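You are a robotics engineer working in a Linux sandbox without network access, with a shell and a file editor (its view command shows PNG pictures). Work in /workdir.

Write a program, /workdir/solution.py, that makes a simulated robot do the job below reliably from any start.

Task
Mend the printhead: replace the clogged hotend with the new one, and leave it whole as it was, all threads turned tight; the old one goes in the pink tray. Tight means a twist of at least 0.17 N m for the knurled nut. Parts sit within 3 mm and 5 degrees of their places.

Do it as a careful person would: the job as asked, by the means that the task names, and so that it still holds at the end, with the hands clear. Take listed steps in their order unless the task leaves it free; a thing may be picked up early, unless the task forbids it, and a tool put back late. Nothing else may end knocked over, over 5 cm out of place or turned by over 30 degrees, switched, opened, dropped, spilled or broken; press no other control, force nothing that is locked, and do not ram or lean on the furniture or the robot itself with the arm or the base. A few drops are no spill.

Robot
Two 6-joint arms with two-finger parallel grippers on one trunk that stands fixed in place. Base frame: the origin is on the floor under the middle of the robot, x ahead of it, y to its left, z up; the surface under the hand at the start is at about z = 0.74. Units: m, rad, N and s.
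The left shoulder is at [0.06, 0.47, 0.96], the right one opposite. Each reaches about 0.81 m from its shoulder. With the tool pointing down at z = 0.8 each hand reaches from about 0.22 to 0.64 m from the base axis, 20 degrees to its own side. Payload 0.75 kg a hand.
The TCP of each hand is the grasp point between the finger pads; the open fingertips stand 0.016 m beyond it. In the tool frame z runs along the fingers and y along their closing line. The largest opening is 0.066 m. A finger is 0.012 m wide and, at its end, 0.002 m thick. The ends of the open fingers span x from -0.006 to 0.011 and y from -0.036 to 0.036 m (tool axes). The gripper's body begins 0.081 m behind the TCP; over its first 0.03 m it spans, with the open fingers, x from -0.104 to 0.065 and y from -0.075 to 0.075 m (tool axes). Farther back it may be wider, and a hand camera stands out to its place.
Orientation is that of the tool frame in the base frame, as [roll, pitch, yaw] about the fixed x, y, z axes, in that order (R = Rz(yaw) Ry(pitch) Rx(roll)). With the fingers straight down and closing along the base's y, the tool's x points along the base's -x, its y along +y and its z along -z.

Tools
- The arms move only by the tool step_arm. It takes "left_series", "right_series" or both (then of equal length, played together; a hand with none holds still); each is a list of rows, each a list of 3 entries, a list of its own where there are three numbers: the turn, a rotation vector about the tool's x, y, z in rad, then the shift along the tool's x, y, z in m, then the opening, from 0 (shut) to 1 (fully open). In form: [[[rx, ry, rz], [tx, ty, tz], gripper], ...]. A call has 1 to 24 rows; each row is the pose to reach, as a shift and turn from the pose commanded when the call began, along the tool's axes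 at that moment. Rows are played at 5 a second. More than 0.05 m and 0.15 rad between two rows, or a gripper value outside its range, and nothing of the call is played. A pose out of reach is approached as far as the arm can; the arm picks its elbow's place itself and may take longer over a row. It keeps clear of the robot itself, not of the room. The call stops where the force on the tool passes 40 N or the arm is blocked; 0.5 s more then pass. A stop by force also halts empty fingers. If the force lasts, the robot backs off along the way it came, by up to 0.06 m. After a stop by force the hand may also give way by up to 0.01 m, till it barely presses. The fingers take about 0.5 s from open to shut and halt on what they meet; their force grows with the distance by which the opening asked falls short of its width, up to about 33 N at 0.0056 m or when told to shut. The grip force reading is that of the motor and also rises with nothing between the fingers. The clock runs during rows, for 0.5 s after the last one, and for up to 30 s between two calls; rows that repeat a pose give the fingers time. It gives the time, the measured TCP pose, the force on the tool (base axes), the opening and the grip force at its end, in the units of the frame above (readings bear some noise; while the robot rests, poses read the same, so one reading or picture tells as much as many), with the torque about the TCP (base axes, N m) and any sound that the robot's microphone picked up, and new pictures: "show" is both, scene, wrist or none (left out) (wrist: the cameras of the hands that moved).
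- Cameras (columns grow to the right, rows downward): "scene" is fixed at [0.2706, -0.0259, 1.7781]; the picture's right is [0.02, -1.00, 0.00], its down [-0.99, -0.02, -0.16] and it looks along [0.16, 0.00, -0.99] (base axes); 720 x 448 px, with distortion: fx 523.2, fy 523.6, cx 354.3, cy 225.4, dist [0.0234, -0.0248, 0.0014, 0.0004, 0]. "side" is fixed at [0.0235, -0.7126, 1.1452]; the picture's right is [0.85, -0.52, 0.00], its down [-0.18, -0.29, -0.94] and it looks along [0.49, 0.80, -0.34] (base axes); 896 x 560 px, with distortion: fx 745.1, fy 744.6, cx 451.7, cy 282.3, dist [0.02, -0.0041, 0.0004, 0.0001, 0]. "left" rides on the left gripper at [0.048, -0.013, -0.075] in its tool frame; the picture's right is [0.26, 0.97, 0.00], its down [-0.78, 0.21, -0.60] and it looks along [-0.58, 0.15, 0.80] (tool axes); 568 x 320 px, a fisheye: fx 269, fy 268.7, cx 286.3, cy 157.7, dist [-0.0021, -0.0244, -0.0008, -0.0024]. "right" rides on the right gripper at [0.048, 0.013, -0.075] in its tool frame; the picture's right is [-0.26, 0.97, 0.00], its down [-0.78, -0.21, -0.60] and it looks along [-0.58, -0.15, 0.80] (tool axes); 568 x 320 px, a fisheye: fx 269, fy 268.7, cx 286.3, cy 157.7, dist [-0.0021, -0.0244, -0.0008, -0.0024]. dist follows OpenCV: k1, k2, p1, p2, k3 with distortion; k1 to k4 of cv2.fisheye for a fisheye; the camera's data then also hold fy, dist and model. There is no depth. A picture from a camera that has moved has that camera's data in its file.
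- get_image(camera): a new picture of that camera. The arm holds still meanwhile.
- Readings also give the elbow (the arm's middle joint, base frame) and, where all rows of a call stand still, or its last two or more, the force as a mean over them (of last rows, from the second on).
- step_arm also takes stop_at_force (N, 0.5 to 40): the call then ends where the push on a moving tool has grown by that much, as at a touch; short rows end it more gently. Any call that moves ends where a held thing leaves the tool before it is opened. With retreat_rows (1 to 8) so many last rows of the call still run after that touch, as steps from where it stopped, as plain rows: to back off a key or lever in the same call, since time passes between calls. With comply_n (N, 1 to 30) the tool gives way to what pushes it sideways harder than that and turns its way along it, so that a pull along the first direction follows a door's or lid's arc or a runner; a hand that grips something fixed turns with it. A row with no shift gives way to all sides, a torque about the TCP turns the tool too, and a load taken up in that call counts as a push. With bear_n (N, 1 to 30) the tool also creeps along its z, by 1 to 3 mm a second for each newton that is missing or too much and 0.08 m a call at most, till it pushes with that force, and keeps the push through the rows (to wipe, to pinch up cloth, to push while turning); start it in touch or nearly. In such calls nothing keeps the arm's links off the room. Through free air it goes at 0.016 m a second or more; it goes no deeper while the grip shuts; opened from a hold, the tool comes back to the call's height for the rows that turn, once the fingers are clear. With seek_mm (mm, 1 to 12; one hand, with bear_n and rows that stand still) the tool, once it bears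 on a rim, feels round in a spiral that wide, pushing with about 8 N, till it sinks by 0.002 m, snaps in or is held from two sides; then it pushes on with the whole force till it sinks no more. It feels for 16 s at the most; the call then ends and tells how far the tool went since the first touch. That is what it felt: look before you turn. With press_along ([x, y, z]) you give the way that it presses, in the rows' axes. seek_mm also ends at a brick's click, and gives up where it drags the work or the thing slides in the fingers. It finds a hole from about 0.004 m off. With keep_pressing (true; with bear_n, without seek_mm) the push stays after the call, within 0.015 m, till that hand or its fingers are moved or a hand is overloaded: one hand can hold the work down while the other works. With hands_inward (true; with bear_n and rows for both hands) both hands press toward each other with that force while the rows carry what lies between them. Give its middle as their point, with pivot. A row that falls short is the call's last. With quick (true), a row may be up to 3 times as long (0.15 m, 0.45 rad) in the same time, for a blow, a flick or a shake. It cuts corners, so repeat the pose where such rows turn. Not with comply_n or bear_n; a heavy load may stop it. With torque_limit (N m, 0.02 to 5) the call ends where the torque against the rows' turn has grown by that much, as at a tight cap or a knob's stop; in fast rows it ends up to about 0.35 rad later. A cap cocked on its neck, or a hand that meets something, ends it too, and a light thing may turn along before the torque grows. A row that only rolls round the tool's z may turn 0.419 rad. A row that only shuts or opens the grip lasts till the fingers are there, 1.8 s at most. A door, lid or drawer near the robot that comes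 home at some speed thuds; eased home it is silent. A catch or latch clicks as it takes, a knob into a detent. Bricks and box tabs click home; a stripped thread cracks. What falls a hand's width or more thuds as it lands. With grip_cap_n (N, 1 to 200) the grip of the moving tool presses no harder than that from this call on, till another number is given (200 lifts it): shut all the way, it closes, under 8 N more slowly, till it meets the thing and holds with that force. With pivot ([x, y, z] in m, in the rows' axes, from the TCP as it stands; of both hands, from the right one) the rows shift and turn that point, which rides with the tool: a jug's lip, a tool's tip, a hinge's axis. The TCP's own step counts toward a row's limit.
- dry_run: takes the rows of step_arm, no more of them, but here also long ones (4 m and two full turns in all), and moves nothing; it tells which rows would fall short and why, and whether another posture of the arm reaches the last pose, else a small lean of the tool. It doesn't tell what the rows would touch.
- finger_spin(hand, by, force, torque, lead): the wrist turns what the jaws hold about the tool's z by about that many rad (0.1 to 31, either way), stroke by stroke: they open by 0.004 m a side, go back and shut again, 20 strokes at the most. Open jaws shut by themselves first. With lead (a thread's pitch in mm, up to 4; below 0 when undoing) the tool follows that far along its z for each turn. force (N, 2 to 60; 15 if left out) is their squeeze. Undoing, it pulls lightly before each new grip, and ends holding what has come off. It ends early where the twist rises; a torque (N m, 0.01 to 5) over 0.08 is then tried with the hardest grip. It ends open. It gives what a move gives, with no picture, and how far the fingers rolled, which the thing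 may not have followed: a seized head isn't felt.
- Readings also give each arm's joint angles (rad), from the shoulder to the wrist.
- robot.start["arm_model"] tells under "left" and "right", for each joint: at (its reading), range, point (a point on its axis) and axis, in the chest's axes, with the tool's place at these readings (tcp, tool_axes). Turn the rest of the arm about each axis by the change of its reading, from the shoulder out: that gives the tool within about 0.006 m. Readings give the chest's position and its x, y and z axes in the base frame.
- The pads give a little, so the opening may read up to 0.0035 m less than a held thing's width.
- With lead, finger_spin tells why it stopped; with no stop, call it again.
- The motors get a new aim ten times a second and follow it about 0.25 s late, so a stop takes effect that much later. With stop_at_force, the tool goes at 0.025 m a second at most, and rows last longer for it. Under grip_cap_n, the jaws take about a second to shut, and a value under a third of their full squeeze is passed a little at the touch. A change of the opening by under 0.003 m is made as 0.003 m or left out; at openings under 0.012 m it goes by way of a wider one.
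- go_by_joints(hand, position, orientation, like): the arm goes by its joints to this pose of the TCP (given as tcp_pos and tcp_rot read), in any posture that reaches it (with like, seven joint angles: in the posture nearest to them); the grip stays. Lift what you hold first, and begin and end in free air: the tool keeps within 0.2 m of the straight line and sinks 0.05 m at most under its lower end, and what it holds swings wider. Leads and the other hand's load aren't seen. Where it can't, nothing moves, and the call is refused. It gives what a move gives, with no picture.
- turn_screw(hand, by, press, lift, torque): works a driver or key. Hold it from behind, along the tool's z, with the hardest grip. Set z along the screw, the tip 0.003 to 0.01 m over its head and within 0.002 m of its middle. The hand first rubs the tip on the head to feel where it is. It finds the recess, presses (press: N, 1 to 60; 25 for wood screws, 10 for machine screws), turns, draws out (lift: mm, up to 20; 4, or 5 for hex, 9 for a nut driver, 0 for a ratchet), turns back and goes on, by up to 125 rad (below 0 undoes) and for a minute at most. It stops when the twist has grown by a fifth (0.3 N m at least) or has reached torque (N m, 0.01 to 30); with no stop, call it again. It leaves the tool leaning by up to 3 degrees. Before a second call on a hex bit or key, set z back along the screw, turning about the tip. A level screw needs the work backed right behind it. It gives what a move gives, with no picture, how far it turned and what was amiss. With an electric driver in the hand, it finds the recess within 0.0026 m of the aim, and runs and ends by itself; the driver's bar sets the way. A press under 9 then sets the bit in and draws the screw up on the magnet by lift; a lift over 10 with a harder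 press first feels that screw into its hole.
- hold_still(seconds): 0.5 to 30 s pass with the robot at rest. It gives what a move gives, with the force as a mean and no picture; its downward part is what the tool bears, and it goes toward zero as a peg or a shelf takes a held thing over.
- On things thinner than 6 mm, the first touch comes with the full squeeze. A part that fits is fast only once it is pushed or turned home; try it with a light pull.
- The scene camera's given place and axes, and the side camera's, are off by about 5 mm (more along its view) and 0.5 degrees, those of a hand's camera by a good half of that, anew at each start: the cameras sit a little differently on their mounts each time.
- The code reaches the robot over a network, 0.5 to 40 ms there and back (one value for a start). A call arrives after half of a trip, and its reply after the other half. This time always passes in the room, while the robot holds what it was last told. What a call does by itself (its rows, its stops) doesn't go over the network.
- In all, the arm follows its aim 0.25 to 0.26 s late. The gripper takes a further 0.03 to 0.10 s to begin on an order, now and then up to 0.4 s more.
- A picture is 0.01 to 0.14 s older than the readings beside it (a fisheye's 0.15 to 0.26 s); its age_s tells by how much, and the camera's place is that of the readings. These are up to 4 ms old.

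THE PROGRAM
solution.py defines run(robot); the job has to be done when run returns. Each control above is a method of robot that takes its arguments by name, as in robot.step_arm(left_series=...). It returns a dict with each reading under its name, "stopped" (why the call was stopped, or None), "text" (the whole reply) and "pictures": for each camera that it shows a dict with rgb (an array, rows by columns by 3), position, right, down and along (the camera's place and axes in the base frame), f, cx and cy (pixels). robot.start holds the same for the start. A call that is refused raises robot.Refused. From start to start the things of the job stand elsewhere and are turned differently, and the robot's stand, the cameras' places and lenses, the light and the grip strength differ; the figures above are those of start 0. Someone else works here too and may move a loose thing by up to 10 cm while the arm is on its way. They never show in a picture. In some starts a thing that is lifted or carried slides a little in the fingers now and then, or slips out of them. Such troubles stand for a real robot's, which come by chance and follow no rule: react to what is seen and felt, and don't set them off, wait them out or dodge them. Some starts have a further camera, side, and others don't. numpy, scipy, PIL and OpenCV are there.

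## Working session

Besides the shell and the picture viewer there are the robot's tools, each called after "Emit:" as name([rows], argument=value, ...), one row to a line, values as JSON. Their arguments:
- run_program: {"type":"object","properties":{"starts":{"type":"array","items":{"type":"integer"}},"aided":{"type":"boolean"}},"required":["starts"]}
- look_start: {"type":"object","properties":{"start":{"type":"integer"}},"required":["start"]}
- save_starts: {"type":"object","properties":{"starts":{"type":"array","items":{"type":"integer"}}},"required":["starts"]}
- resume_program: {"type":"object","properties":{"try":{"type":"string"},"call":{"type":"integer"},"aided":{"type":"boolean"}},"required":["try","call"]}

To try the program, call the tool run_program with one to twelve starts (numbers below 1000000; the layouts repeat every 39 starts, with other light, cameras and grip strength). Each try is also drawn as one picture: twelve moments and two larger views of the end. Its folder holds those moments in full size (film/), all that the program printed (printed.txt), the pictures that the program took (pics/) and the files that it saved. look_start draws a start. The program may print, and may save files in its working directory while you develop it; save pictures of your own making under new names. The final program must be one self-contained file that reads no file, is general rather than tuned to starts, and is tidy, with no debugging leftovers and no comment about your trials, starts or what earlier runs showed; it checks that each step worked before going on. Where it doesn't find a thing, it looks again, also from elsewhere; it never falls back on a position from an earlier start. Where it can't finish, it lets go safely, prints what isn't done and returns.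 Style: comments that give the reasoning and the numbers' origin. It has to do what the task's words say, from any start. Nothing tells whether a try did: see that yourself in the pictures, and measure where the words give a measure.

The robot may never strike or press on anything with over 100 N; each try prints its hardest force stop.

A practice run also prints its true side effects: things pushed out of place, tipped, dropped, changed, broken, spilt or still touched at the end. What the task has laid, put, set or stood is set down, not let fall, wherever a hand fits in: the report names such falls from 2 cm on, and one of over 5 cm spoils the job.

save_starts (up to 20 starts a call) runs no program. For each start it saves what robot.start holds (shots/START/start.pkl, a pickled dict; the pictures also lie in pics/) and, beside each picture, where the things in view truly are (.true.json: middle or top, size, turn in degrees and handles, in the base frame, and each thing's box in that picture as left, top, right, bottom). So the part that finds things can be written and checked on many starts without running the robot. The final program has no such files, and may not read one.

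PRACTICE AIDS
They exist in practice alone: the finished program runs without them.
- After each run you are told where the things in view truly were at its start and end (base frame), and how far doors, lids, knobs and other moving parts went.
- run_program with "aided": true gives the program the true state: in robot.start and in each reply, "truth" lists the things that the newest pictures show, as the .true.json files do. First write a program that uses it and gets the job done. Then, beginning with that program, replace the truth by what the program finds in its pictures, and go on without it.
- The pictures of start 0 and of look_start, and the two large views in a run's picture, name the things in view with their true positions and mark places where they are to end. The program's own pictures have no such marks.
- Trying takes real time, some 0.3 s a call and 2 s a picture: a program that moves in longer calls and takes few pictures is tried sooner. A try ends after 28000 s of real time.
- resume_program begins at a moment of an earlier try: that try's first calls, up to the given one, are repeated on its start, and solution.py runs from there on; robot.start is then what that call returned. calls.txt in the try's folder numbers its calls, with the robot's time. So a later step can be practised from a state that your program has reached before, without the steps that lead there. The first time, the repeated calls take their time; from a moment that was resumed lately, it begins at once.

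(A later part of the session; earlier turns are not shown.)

```bash
cd /workdir/dev; cat geom.py track.py
```

```text
from contextlib import suppress
from functools import lru_cache, partial
from itertools import product

import cv2
import numpy as np
from scipy.linalg import block_diag
from scipy.spatial.transform import Rotation as Rot

inv = np.linalg.inv
norm = np.linalg.norm
rad, deg = np.radians, np.degrees


def pose(p=(0, 0, 0), rv=(0, 0, 0)):
    """4x4 pose from a place and a rotation vector."""
    T = np.eye(4)
    T[:3, :3] = Rot.from_rotvec(rv).as_matrix()
    T[:3, 3] = p
    return T


def flat(x, y, z=0., yaw=0.):
    return pose((x, y, z), (0, 0, yaw))


def twist(T):
    """Shift and rotation vector of a pose as six numbers."""
    return np.r_[T[:3, 3], Rot.from_matrix(T[:3, :3]).as_rotvec()]


def untwist(x):
    return pose(x[:3], x[3:])


def apply(T, X):
    return np.asarray(X, float) @ T[:3, :3].T + T[:3, 3]


def yaw_of(T):
    return np.arctan2(T[1, 0] - T[0, 1], T[0, 0] + T[1, 1])


def tilt_of(T):
    return np.arccos(np.clip(T[2, 2], -1, 1))


def raised(T, height):
    return pose((0, 0, height)) @ T


def unit(v):
    return v / np.maximum(norm(v, axis=-1, keepdims=True), 1e-12)


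class Picture:
    """A camera picture with its lens, and its read pose in the base frame (mm)."""

    def __init__(self, d):
        self.rgb = np.asarray(d['rgb'])
        self.h, self.w = self.rgb.shape[:2]
        self.f = np.array([d['f'], d.get('fy', d['f'])])
        self.c = np.array([d['cx'], d['cy']])
        self.k = np.r_[d.get('dist', ()), np.zeros(5)][:5]
        self.fisheye = d.get('model') == 'fisheye'
        self.read = pose(np.array(d['position']) * 1000)
        self.read[:3, :3] = Rot.from_matrix(np.array([d['right'], d['down'], d['along']]).T).as_matrix()
        self.smooth = cv2.GaussianBlur(self.rgb.astype(np.float32), (0, 0), 0.7)

    def project(self, X):
        k = self.k
        if self.fisheye:
            r = np.maximum(np.hypot(X[..., 0], X[..., 1]), 1e-9)
            a = np.minimum(np.arctan2(r, X[..., 2]), 1.5)
            s = a * a
            xy = X[..., :2] * (a * (1 + s * (k[0] + s * (k[1] + s * (k[2] + s * k[3])))) / r)[..., None]
        else:
            z = np.maximum(X[..., 2], 1e-6)
            x, y = np.clip(X[..., 0] / z, -1.3, 1.3), np.clip(X[..., 1] / z, -1.3, 1.3)
            s = x * x + y * y
            g = 1 + s * (k[0] + s * (k[1] + s * k[4]))
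            xy = np.stack([x * g + 2 * k[2] * x * y + k[3] * (s + 2 * x * x),
                           y * g + 2 * k[3] * x * y + k[2] * (s + 2 * y * y)], -1)
        return xy * self.f + self.c

    def rays(self, px):
        """Unit rays (camera axes) through pixels."""
        px = np.asarray(px, float)
        xy = (px - self.c) / self.f
        k = self.k
        if self.fisheye:
            r = np.maximum(norm(xy, axis=-1), 1e-9)
            a = r.copy()
            for _ in range(8):
                s = np.minimum(a, 1.35) ** 2
                a = r / (1 + s * (k[0] + s * (k[1] + s * (k[2] + s * k[3]))))
            return np.concatenate([xy * (np.sin(a) / r)[..., None], np.cos(a)[..., None]], -1)
        X = np.concatenate([xy, np.ones(xy.shape[:-1] + (1,))], -1)
        for _ in range(5):
            X[..., :2] += (px - self.project(X)) / self.f
        return unit(X)

    def inside(self, px, margin=3):
        ok = (px[..., 0] > margin) & (px[..., 0] < self.w - 1 - margin)
        ok &= (px[..., 1] > margin) & (px[..., 1] < self.h - 1 - margin)
        # The fisheye's picture circle darkens from about 1 rad off its axis.
        return ok & (norm((px - self.c) / self.f, axis=-1) < 1.0) if self.fisheye else ok

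    def colours(self, px):
        """Colours at an (n, m, 2) array of pixels."""
        px = px.astype(np.float32)
        return cv2.remap(self.smooth, px[..., 0], px[..., 1], cv2.INTER_LINEAR, borderMode=cv2.BORDER_REPLICATE)


class Solid:
    """A convex prism: a polygon (counter-clockwise) drawn out from z0 to z1, then placed."""

    def __init__(self, polygon, z0, z1, colour, place=None, top=None, edges=True):
        low = np.c_[polygon, np.full(len(polygon), z0)]
        high = np.c_[polygon if top is None else top, np.full(len(low), z1)]
        if place is not None:
            low, high = apply(place, low), apply(place, high)
        low1, high1 = np.roll(low, -1, 0), np.roll(high, -1, 0)
        side = unit(np.cross(low1 - low, high - low))
        up = np.tile((np.eye(4) if place is None else place)[:3, 2], (len(low), 1))
        self.normals = np.vstack([side, up[:1], -up[:1]])
        self.offsets = np.sum(self.normals * np.vstack([low, high[:1], low[:1]]), 1)
        self.colour = colour
        self.corners = np.vstack([low, high])
        # An edge: its ends and the normals of the two faces that meet in it.
        self.edges = np.stack([np.vstack([low, high, low]), np.vstack([low1, high1, high]),
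                               np.vstack([side, side, side]), np.vstack([-up, up, np.roll(side, 1, 0)])], 1)
        if not edges:
            self.edges = self.edges[:0]


def rect(x0, x1, y0, y1, r=0.):
    if not r:
        return np.array([(x0, y0), (x1, y0), (x1, y1), (x0, y1)], float)
    centres = [(x1 - r, y1 - r), (x0 + r, y1 - r), (x0 + r, y0 + r), (x1 - r, y0 + r)]
    return np.array([(x + r * np.cos(a), y + r * np.sin(a))
                     for i, (x, y) in enumerate(centres) for a in rad(90 * i + np.array([0, 30, 60, 90]))])


def ring(x, y, r, n=12):
    a = (np.arange(n) + .5) * 2 * np.pi / n
    return np.c_[x + r * np.cos(a), y + r * np.sin(a)] if n > 16 else np.c_[
        x + r * (1 + 3.3 / n ** 2) * np.cos(a), y + r * (1 + 3.3 / n ** 2) * np.sin(a)]


def box(x0, x1, y0, y1, z0, z1, colour, r=0., **more):
    return Solid(rect(x0, x1, y0, y1, r), z0, z1, colour, **more)


def rod(x, y, r, z0, z1, colour, n=12, **more):
    return Solid(ring(x, y, r, n), z0, z1, colour, **more)


class Shape:
    """A rigid thing made of solids, with points strewn along its edges."""

    def __init__(self, solids, spacing=1.5, counts=None):
        self.solids = solids
        self.normals = np.vstack([s.normals for s in solids]).astype(np.float32)
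        self.offsets = np.concatenate([s.offsets for s in solids]).astype(np.float32)
        self.first = np.cumsum([0] + [len(s.offsets) for s in solids])[:-1]
        self.colours = np.array([s.colour for s in solids], float)
        self.corners = np.vstack([s.corners for s in solids])
        self.centre = (self.corners.max(0) + self.corners.min(0)) / 2
        self.radius = norm(self.corners - self.centre, axis=1).max()
        edges = np.vstack([s.edges for s in solids])
        length = norm(edges[:, 1] - edges[:, 0], axis=1)
        self.counts = np.round(length / spacing + .2).astype(int) if counts is None else counts
        share = np.concatenate([(np.arange(n) + .5) / max(n, 1) for n in self.counts] + [[]])
        self.owner = np.repeat(np.repeat(np.arange(len(solids)), [len(s.edges) for s in solids]), self.counts)
        edges = np.repeat(edges, self.counts, 0)
        self.points = edges[:, 0] + share[:, None] * (edges[:, 1] - edges[:, 0])
        self.tangents = unit(edges[:, 1] - edges[:, 0])
        self.faces = edges[:, 2:]

    def distance(self, X):
        """About how far each point (shape's frame) lies outside the shape; below 0 inside."""
        return np.maximum.reduceat(X @ self.normals.T - self.offsets, self.first, axis=1).min(1)

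    def cast(self, T, rays):
        """Distance along each camera ray to the shape at pose T (camera axes), and the solid hit."""
        origin = inv(T)[:3, 3]
        rays = rays @ T[:3, :3]
        dist, which = np.full(len(rays), np.inf), np.zeros(len(rays), int)
        to = self.centre - origin
        near = np.flatnonzero(to @ to - (rays @ to) ** 2 < self.radius ** 2)
        gap = (self.offsets - self.normals @ origin).astype(np.float32)[:, None]
        for i in range(0, len(near), 1000):
            k = near[i:i + 1000]
            slope = self.normals @ rays[k].T.astype(np.float32) + np.float32(1e-12)
            t = gap / slope
            enter = np.maximum.reduceat(np.where(slope < 0, t, np.float32(-1e9)), self.first)
            leave = np.minimum.reduceat(np.where(slope > 0, t, np.float32(1e9)), self.first)
            enter[(enter > leave) | (enter < 0)] = np.inf
            dist[k], which[k] = enter.min(0), enter.argmin(0)
        return dist, which


def cast(scene, rays):
    """First hit of camera rays in a scene, a list of (shape, pose): distance, colour, scene index."""
    dist, colour, index = np.full(len(rays), np.inf), np.full((len(rays), 3), np.nan), np.full(len(rays), -1)
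    for i, (shape, T) in enumerate(scene):
        d, which = shape.cast(T, rays)
        closer = d < dist
        dist[closer], colour[closer], index[closer] = d[closer], shape.colours[which[closer]], i
    return dist, colour, index


class Edges:
    """The edge points of one thing of a scene that the picture should show, and how they look."""

    def __init__(self, pic, scene, index, most=900):
        shape, T = scene[index]
        self.pic, self.shape = pic, shape
        X = apply(T, shape.points)
        front = np.einsum('nfk,nk->nf', shape.faces @ T[:3, :3].T, X) < 0
        px = pic.project(X)
        # Only outlines count: one face seen, the other turned away; or the rim of a thin marking.
        k = np.flatnonzero((front[:, 0] != front[:, 1]) | (front.all(1) & (np.sum(shape.faces[:, 0] * shape.faces[:, 1], 1) < .5)))
        k = k[pic.inside(px[k]) & (X[k, 2] > 5)]
        if len(k) > 3 * most:
            k = k[np.linspace(0, len(k) - 1, 3 * most).astype(int)]
        k = k[cast(scene, unit(X[k]))[0] > norm(X[k], axis=1) - .8]
        along = unit(pic.project(X[k] + .2 * shape.tangents[k] @ T[:3, :3].T) - px[k])
        across = np.c_[-along[:, 1], along[:, 0]]
        _, a, ia = cast(scene, pic.rays(px[k] - 1.5 * across))
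        _, b, ib = cast(scene, pic.rays(px[k] + 1.5 * across))
        own = shape.colours[shape.owner[k]]
        ok = (norm(np.nan_to_num(b - a), axis=1) > 28) & ((ia == index) & (a == own).all(1) | (ib == index) & (b == own).all(1))
        self.k, self.across, self.before, self.after = k[ok], across[ok], a[ok], b[ok]
        self.X = shape.points[self.k]

    def search(self, T, reach):
        """Look across each edge for its step in colour; gives the pixels found and their weights."""
        px = self.pic.project(apply(T, self.X))
        if not len(px):
            return px, np.zeros(0)
        steps = np.arange(-reach - 2.5, reach + 2.6, .5)
        along = np.c_[self.across[:, 1], -self.across[:, 0]]
        line = px[:, None] + steps[None, :, None] * self.across[:, None]
        seen = np.sqrt(sum(self.pic.colours(line + s * along[:, None]) for s in (-1, 0, 1)) / 3 + 10)
        want = np.sqrt(self.after + 10) - np.sqrt(self.before + 10)
        step = seen[:, 4:] - seen[:, :-4]
        score = np.einsum('nsc,nc->ns', step, unit(want))
        # Both sides have to be of about the right hue, however bright the light on them is.
        hue = unit(seen)
        wrong = (norm(hue[:, :-8] - unit(np.sqrt(self.before + 10))[:, None], axis=2)
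                 + norm(hue[:, 8:] - unit(np.sqrt(self.after + 10))[:, None], axis=2))
        mid = score[:, 2:-2]
        peak = (mid >= score[:, 1:-3]) & (mid > score[:, 3:-1])
        offset = steps[4:-4]
        merit = np.minimum(mid, .5 * norm(want, axis=1)[:, None]) * peak * np.exp(-(wrong / .17) ** 2 / 2)
        best = (merit * np.exp(-(offset / (.8 * reach + 1)) ** 2 / 2)).argmax(1)
        rows = np.arange(len(best))
        a, b, c = (score[rows, best + i] for i in (1, 2, 3))
        shift = offset[best] + .5 * np.clip((a - c) / (2 * np.minimum(a + c - 2 * b, -1e-6)), -.5, .5)
        weight = np.clip((merit[rows, best] - .2) / .6, 0, 1)
        # Among fins or slots, the next one looks the same: such an edge says little till the reach is short.
        rival = (merit * (np.abs(offset - shift[:, None]) > 2)).max(1) > .7 * merit[rows, best]
        return px + shift[:, None] * self.across, weight * np.where(rival, .25, 1)


class Fit:
    """Moves the things of a scene until the edges of the tracked ones lie on the picture's.

    A motion is (the indices that it moves, its frame in the camera's axes, its covariance); they are
    applied in their order. Holds each motion's size (`steps`), the covariance left of the last one, and
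    for each tracked thing how many of its edge points were found, and which share of them that is.
    """

    def __init__(self, pic, scene, tracked, motions):
        """`tracked` maps scene indices to the pixels by which each may be off at first."""
        cov = block_diag(*[m[2] for m in motions])
        x, now, drift = np.zeros(len(cov)), scene, np.inf
        for longest in [r for r in (18, 12, 8) if r < max(tracked.values())] + [5, 3, 2, 2]:
            if drift > 1.5:
                edges, drawn = [Edges(pic, now, i) for i in tracked], now
                sizes = [len(e.X) for e in edges]
                owner = np.repeat(list(tracked), sizes)
                across = np.vstack([e.across for e in edges])

            def points(placed):
                return np.vstack([apply(placed[i][1], e.X) for i, e in zip(tracked, edges)])
            reach = np.minimum(longest, np.maximum(np.round(list(tracked.values())), 5))
            found, weight = map(np.concatenate, zip(*[e.search(now[i][1], r) for i, e, r in zip(tracked, edges, reach)]))
            for scale in np.maximum(np.outer((.6, .35, .2), np.repeat(reach, sizes)), .6):
                X = points(now)
                px = pic.project(X)
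                slope = np.stack([np.sum((pic.project(X + .05 * e) - px) * across, 1) for e in np.eye(3)], 1) / .05
                J = np.hstack([np.hstack([slope @ F[:3, :3], np.cross(X - F[:3, 3], slope) @ F[:3, :3]])
                               * np.isin(owner, members)[:, None] for members, F, _ in motions])
                miss = np.sum((found - px) * across, 1)
                # Neighbouring points share their errors, so each counts as if it were off by 1.5 px.
                w = weight / (1 + (miss / scale) ** 2) ** 2 / np.maximum(1.5, scale) ** 2
                blend = inv(np.eye(len(x)) + cov @ J.T @ (J * w[:, None]))
                x = x + blend @ (cov @ J.T @ (w * miss) - x)
                now = list(scene)
                for (members, F, _), step in zip(motions, x.reshape(-1, 6)):
                    for i in members:
                        now[i] = (now[i][0], F @ untwist(step) @ inv(F) @ now[i][1])
            drift = np.percentile(np.r_[0, norm(pic.project(points(now)) - pic.project(points(drawn)), axis=1)], 90)
        good = (weight > .2) & (np.abs(miss) < 1.2)
        self.steps, self.cov = x.reshape(-1, 6), (blend @ cov)[-6:, -6:]
        self.count = np.array([np.sum(good & (owner == i)) for i in tracked])
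        self.share = self.count / np.maximum(sizes, 1)
        self.whole = good.sum() / (len(good) + 20)
        self.merit = self.share @ np.minimum(self.count, 200)
```

```bash
cd /workdir/dev; cat models.py arm.py
```

```text
# ---------------------------------------------------------------- the things of the job
# Sizes (mm) and colours are those of the parts, measured in the hand camera's pictures. A thing's
# origin is the middle of its underside. The head's x runs along its bar toward the tray, its y
# from the duct to the motor.

GREY_BLUE, WOOD, GREEN, PINK = (138, 150, 155), (195, 170, 120), (54, 95, 70), (196, 142, 166)
WHITE, SILVER, STEEL, ZINC = (195, 197, 188), (160, 161, 163), (150, 150, 155), (132, 133, 137)
SLATE, DARK, SHADE, BLACK = (92, 92, 98), (67, 68, 70), (45, 45, 47), (35, 35, 38)
YELLOW, BRASS, RED, BLUE = (165, 132, 40), (150, 110, 40), (150, 35, 35), (45, 100, 182)
KNURL, SOOT, CHAR, GOO = (92, 76, 40), (52, 42, 33), (18, 15, 13), (150, 75, 42)
SIDES = (-1, 1)
TIP = 16.                       # fingertips beyond the TCP
BOARD_TOP = 749.                # the table (740) and the board on it (9)
AHEAD = np.array([450, 100, BOARD_TOP])     # the middle of the table before the robot
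PITCH = 1.                      # of the studs' thread
THREAD = 6.2                    # a nut rests this high above its seat when it is off the thread
RIBS = [(-170, 30, 4, 8, 6), (-210, 30, 4, 8, 6), (-190, -80, 6, 26, 5), (-300, 100, 5.5, 25, 6),
        (152, 90, 4, 14.5, 5), (188, 90, 4, 14.5, 5)]      # on the board: x, y, half sizes, height


def octagon(x0, x1, y0, y1, c):
    return np.array([(x0 + c, y0), (x1 - c, y0), (x1, y0 + c), (x1, y1 - c),
                     (x1 - c, y1), (x0 + c, y1), (x0, y1 - c), (x0, y0 + c)], float)


def bevelled(x0, x1, y0, y1, z0, z1, c, colour, below=False):
    wide, small = octagon(x0, x1, y0, y1, c), octagon(x0 + c, x1 - c, y0 + c, y1 - c, c / 10)
    solids = [Solid(wide, z0 + c * below, z1 - c, colour), Solid(wide, z1 - c, z1, colour, top=small)]
    return solids + [Solid(small, z0, z0 + c, colour, top=wide)] * below


def rim(x, a, b, wall, z0, z1, side=SHADE, top=SLATE):
    walls = [(x - a, x + a, -b, wall - b), (x - a, x + a, b - wall, b),
             (x - a, x - a + wall, wall - b, b - wall), (x + a - wall, x + a, wall - b, b - wall)]
    return [box(*w, z0, z1 - .1, side) for w in walls] + [box(*w, z1 - .1, z1, top) for w in walls]


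def pin(x, y, r, z0, z1, point):
    return [rod(x, y, r, z0, z1 - 2, STEEL), Solid(ring(x, y, r), z1 - 2, z1, STEEL, top=ring(x, y, point))]


def board_shape():
    solids = [box(-370, 370, -150, 150, -9, 0, GREY_BLUE), box(-900, 900, -200, 900, -40, -9, WOOD, edges=False)]
    return Shape(solids + [box(x - a, x + a, y - b, y + b, 0, h, SLATE) for x, y, a, b, h in RIBS], 3)


def tray_shape():
    return Shape([box(-56, 56, -54, 54, 0, 4, PINK)] + rim(0, 60, 58, 4, 0, 20, PINK, PINK), 3)


def head_shape():
    solids = bevelled(-75, 75, -75, 85, 0, 8.2, 1.8, GREEN) + bevelled(-63.9, 63.9, -57.7, 28.1, 8.2, 28, 3, DARK)
    solids += [box(-21.2, 21.2, 33.8, 76.1, 8.2, 29, BLACK)] + bevelled(-21.2, 21.2, 33.8, 76.1, 29, 33, 2.8, ZINC)
    solids += rim(0, 14.5, 16.5, 2, 28, 33.3)
    for i in SIDES:
        solids += [rod(15.45 * i, 54.95 + 15.45 * j, 2, 33, 33.2, BLACK, 8) for j in SIDES]
        solids += [rod(54.3 * i, -50.1, 3.05, 28, 28.5, STEEL)] + rim(56 * i, 5.9, 18.4, 2.2, 28, 35.7)
        solids += [rod(34 * i, 0, 4.9, 28, 44, BRASS)] + pin(34 * i, 0, 3.1, 44, 64, 2)
        solids += [rod(27 * i, -43, 4, 28, 44, DARK)] + pin(27 * i, -43, 2.2, 44, 56.3, 1.6)
    return Shape(solids, 2)


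def hotend_shape(fins, gaps, sock, nozzle, goo=()):
    lengthwise = pose((0, 0, 8), (np.pi / 2, 0, 0))
    solids = [box(-10.9, 10.9, y - .9, y + .9, 0, 16, fins) for y in np.linspace(-12.1, 12.1, 8)]
    solids += [box(-10.3, 10.3, -12, 12, .3, 15.7, gaps, edges=False), rod(0, 0, 1.85, 13, 24.6, STEEL, place=lengthwise),
               rod(0, 0, 3.3, 41.3, 45.3, nozzle, place=lengthwise),
               Solid(ring(0, 0, 2.7), 45.3, 49, nozzle, top=ring(0, 0, .5), place=lengthwise)]
    return Shape(solids + bevelled(-9.3, 9.3, -41.3, -24.6, 1.6, 14.4, 2.6, sock, True) + list(goo), 1.)


def bar_shape():
    return Shape([box(-44, 44, -9, 9, 0, 9, RED)] + [rod(34 * i, 0, 3.9, 9, 9.05, BLACK) for i in SIDES], 1.)


def nut_shape():
    return Shape([rod(0, 0, 8, 0, 5, KNURL, edges=False), rod(0, 0, 12.1, 5, 14.9, KNURL, 24),
                  rod(0, 0, 12.1, 14.9, 15, BRASS, 24), rod(0, 0, 3, 15, 15.05, BLACK)], .8)


def duct_shape():
    solids = [box(-35.3, 35.3, -17.2, 17.2, 0, 4.8, YELLOW), box(-14.8, 14.8, -14.8, 14.8, 4.8, 16, SHADE),
              rod(0, 0, 5.3, 16, 16.1, STEEL, 16)]
    for i in SIDES:
        solids += [rod(27 * i, 0, 3.6, 4.8, 4.85, DARK)] + [rod(11.46 * i, 11.46 * j, 2.1, 16, 16.2, STEEL, 8) for j in SIDES]
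    return Shape(solids, 1.)


def cover_shape():
    solids = bevelled(-61.2, 61.2, -21.2, 21.2, 26.5, 47, .8, WHITE)
    solids += [box(7.5 * i - 1.06, 7.5 * i + 1.06, -12.9, 12.9, 47, 47.05, BLACK) for i in range(-4, 5)]
    for i in SIDES:
        solids += [box(*sorted((51.7 * i, 61.2 * i)), -20.6, 20.6, 6.5, 26.5, WHITE),
                   box(*sorted((53.5 * i, 58.5 * i)), -15, 15, 0, 6.5, WHITE)]
    return Shape(solids)


@lru_cache(None)
def finger_shape(opening):
    """Both fingers in the tool frame: two wedges with a round knuckle, and the linkage as a blind."""
    solids = []
    for s in SIDES:
        def wedge(back, front, z0, z1, **more):
            a, b = (rect(x0, x1, *sorted((s * (y0 + opening / 2), s * (y1 + opening / 2)))) for x0, x1, y0, y1 in (back, front))
            return Solid(a, z0, z1, SHADE, top=b, **more)
        solids += [wedge((-20.3, 19.3, 5.45, 24.6), (-1.6, 8.3, .47, 1.95), -38, TIP),
                   wedge((-31.4, 0, 8.4, 22), (-20.3, 0, 5.45, 22), -70, -38),
                   Solid(ring(19.2, 50.7, 8.64, 18), *sorted((s * 6.5, s * 26)), SHADE,
                         place=pose((0, s * opening / 2, 0), (-np.pi / 2, 0, 0))),
                   wedge((-32, 36, 10, 27), (-18, 16, 6, 24), -85, -36, edges=False),
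                   wedge((10, 38, 9, 27), (10, 26.8, 6.5, 26), -85, -50.7, edges=False)]
    return Shape(solids)


# The gripper's rail, its camera, and the paddle on the side away from the camera.
GRIPPER_BODY = Shape([box(-35, 35, -75, 75, -95, -60, SHADE), box(35, 65, -35, 35, -115, -68, SHADE),
                      box(-110, -35, -40, 40, -135, -90, SHADE)], 10)


# ---------------------------------------------------------------- the arms

JOINTS = [0, 1, 3, 4, 5, 6]     # the third reading is of a joint that this arm doesn't have
WIDEST = 66.                    # largest opening
REACH = 582.                    # shoulder to wrist; the straight arm spans 606, and is sluggish near that
STIFFNESS = np.array([200, 200, 200, 45, 45, 10.])     # N m / rad, from the joints' lag under load


def upright(yaw):
    """Tool pointing down; at yaw 0 the fingers close along y and the camera is on the -x side."""
    return flat(0, 0, 0, yaw) @ np.diag([-1., 1., -1., 1.])


class Arm:
    """One arm in the terms of its own readings (base frame, mm)."""

    def __init__(self, robot, side):
        self.robot, self.side = robot, side
        start = robot.start
        model = start['arm_model'][side]
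        axes, chest = np.array(start['chest axes']), np.array(start['chest position'])
        self.at = np.array(model['at'])[JOINTS]
        self.limits = np.array(model['range'])[JOINTS]
        self.points = (np.array(model['point'])[JOINTS] @ axes + chest) * 1000
        self.axes = unit(np.array(model['axis'])[JOINTS] @ axes)
        self.home = pose((np.array(model['tcp']) @ axes + chest) * 1000)
        self.home[:3, :3] = Rot.from_matrix((np.array(model['tool_axes']) @ axes).T).as_matrix()
        self.shoulder, self.wrist = self.points[1], apply(inv(self.home), self.points[4])
        self.sense = np.sign(self.axes[5] @ self.home[:3, 2])      # of the last joint, against the tool's z
        self.sounds = []
        self.take_in(start)
        self.command = self.read.copy()
        self.grip = min(self.opening / WIDEST, 1.)
        # Friction holds each joint short of its command by `play`, whichever way it comes, and
        # the arm's weight by `sag`. First guesses (degrees); both are learnt from every free move.
        self.play = rad([.12, .75, .4, .15, .25, .2])
        self.sag = rad([.05, -.5, .25, 0., -.2, .1])

    def take_in(self, reply):
        side = self.side
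        self.reply = reply
        self.read = pose(np.array(reply[side + '_tcp_pos']) * 1000)
        self.read[:3, :3] = Rot.from_euler('xyz', reply[side + '_tcp_rot']).as_matrix()
        self.q = self.solve(self.read, np.array(reply[side + '_joint angles'])[JOINTS])
        self.opening = reply[side + '_opening'] * 1000
        self.force = np.array(reply[side + '_ft_force'])
        self.torque = np.array(reply[side + '_wrist_torque']) @ self.read[:3, 2]
        self.sounds += [line for line in reply['text'].split('\n') if line.startswith('heard')]

    def forward(self, q):
        """Tool pose at these joint angles, and its Jacobian (turns count as at a lever of 200 mm)."""
        T, axes, points = np.eye(4), [], []
        turns = Rot.from_rotvec(self.axes * (q - self.at)[:, None]).as_matrix()
        for axis, point, R in zip(self.axes, self.points, turns):
            axes.append(T[:3, :3] @ axis)
            points.append(apply(T, point))
            E = np.eye(4)
            E[:3, :3], E[:3, 3] = R, point - R @ point
            T = T @ E
        T = T @ self.home
        return T, np.hstack([np.cross(axes, T[:3, 3] - points), np.array(axes) * 200]).T

    def solve(self, T, q):
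        """Joint angles near q for a tool pose."""
        q = np.array(q, float)
        for _ in range(25):
            F, J = self.forward(q)
            miss = np.r_[T[:3, 3] - F[:3, 3], 200 * Rot.from_matrix(T[:3, :3] @ F[:3, :3].T).as_rotvec()]
            if norm(miss) < .02:
                break
            q += np.clip(np.linalg.solve(J.T @ J + 4 * np.eye(6), J.T @ miss), -.3, .3)
        return q

    def roll_to(self, T):
        """The turn about the tool's z that leads to T within the last joint's range, and the joints then."""
        roll = yaw_of(inv(self.read) @ T)
        q = self.solve(T @ flat(0, 0, 0, -roll), self.q)
        end = (q[5] + self.sense * roll + np.pi) % (2 * np.pi) - np.pi
        return self.sense * (end - q[5]), np.r_[q[:5], end]

    @staticmethod
    def line(A, B, step, roll=None):
        """Poses from A to B, no more than `step` and 0.12 rad apart."""
        D = inv(A) @ B
        roll = yaw_of(D) if roll is None else roll
        swing = twist(D @ flat(0, 0, 0, -roll))[3:]
        n = int(np.ceil(max(norm(D[:3, 3]) / step, (abs(roll) + norm(swing)) / .12, 1)))
        return [A @ pose(D[:3, 3] * s, swing * s) @ flat(0, 0, 0, roll * s) for s in np.arange(1, n + 1) / n]

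    def play_rows(self, rows, **options):
        """One call, with rows of turn and shift from the commanded pose; tells whether all were played."""
        series = [[x[3:].tolist(), (x[:3] / 1000).tolist(), self.grip] for x in rows]
        self.take_in(self.robot.step_arm(**{self.side + '_series': series}, **options))
        done = not self.reply['stopped'] and 'out of reach' not in self.reply['text']
        self.command = self.command @ untwist(rows[-1]) if done else self.read.copy()
        return done

    def send(self, poses, opening=None):
        """Play commanded poses, with long steps divided."""
        if opening is not None:
            self.grip = float(np.clip(opening / WIDEST, 0, 1))
        poses = [T for A, B in zip([self.command] + poses, poses)
                 for T in (self.line(A, B, 45) if (norm(twist(inv(A) @ B).reshape(2, 3), axis=1) > (48, .14)).any() else [B])]
        return all(self.play_rows([twist(inv(self.command) @ T) for T in poses[i:i + 24]]) for i in range(0, len(poses), 24))

    def lead(self):
        """How far each joint's command is ahead of its reading."""
        return self.solve(self.command, self.q) - self.q

    def led(self, q, lead, T):
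        """The command that lies `lead` ahead of the pose T, whose joint angles are q."""
        return self.forward(q + lead)[0] @ inv(self.forward(q)[0]) @ T

    def follow(self, poses, opening=None, free=True):
        """Bring the readings along these poses: each joint is commanded ahead by its play and sag."""
        start = q = last = self.q
        lead, way, commands = self.lead(), np.zeros(6), []
        for T in poses:
            q = self.solve(T, q)
            moving = np.abs(q - last) > rad(.04)
            way, last = np.where(moving, np.sign(q - last), way), np.where(moving, q, last)
            lead = np.where(way != 0, self.sag + way * self.play, np.clip(lead, self.sag - .8 * self.play, self.sag + .8 * self.play))
            commands.append(self.led(q, lead, T))
        done = self.send(commands + commands[-1:], opening)
        if free and done:
            slid = (way != 0) & (way * (self.q - start) > rad(.3))
            miss = np.clip(np.where(slid, q - self.q, 0), -rad(1), rad(1))
            self.sag += .3 * miss
            self.play = np.clip(self.play + .15 * miss * way, rad(.05), rad(2))
        return done

    def nudge(self, miss, lever, weights):
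        """One small correction of the point at `lever` from the TCP (base axes).

        The joints stick and then slip by some 0.2 degrees, so each one that is moved adds an
        error of its own: take the set of joints that promises the least error in all.
        """
        J = self.forward(self.q)[1]
        J[:3] += np.cross(J[3:].T, lever).T / 200
        J, miss = J * weights[:, None], miss * np.repeat([1, 200], 3) * weights

        def outcome(used):
            change = np.linalg.lstsq(J * used, miss, rcond=1e-3)[0] * used
            return np.sum((J @ change - miss) ** 2) + np.sum((rad(.06) * J * used) ** 2) + 500 * change @ change, change
        change = min((outcome(np.array(used)) for used in product((0, 1), repeat=6) if any(used)), key=lambda o: o[0])[1]
        way, lead = np.sign(change), self.lead()
        fresh = change + self.sag + way * self.play
        # A joint that has had this command already, and stuck, is urged a little harder.
        urged = way * np.maximum(way * fresh, way * lead + rad(.08))
        rest = np.clip(lead, self.sag - .7 * self.play, self.sag + .7 * self.play)
        return self.send([self.led(self.q, np.where(way != 0, urged, rest), self.read)])

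    def push(self, force, at):
        """Lead the joints so far that the point `at` of the tool pushes with this force (N, base axes)."""
        T, J = self.forward(self.q)
        lever = T[:3, :3] @ np.asarray(at, float) / 1000
        bend = J.T @ np.r_[np.asarray(force) / 1000, np.cross(lever, force) / 200] / STIFFNESS
        command = self.led(self.q, bend + self.sag + self.play * np.clip(bend / rad(.5), -1, 1), self.read)
        return self.send(self.line(self.command, command, 5) + [command])

    def roll(self, angle, step=rad(22), **options):
        """Turn the last joint alone; a row that only rolls may be up to 24 degrees long."""
        left = abs(angle)
        while left > 1e-6:
            now = min(left, 23 * step)
            n = int(np.ceil(now / step - 1e-6))
            rows = [np.array([0, 0, 0, 0, 0, np.sign(angle) * now * min(i, n) / n]) for i in range(1, n + 2)]
            if not self.play_rows(rows, **options):
                return False
            left -= now
        return True
```

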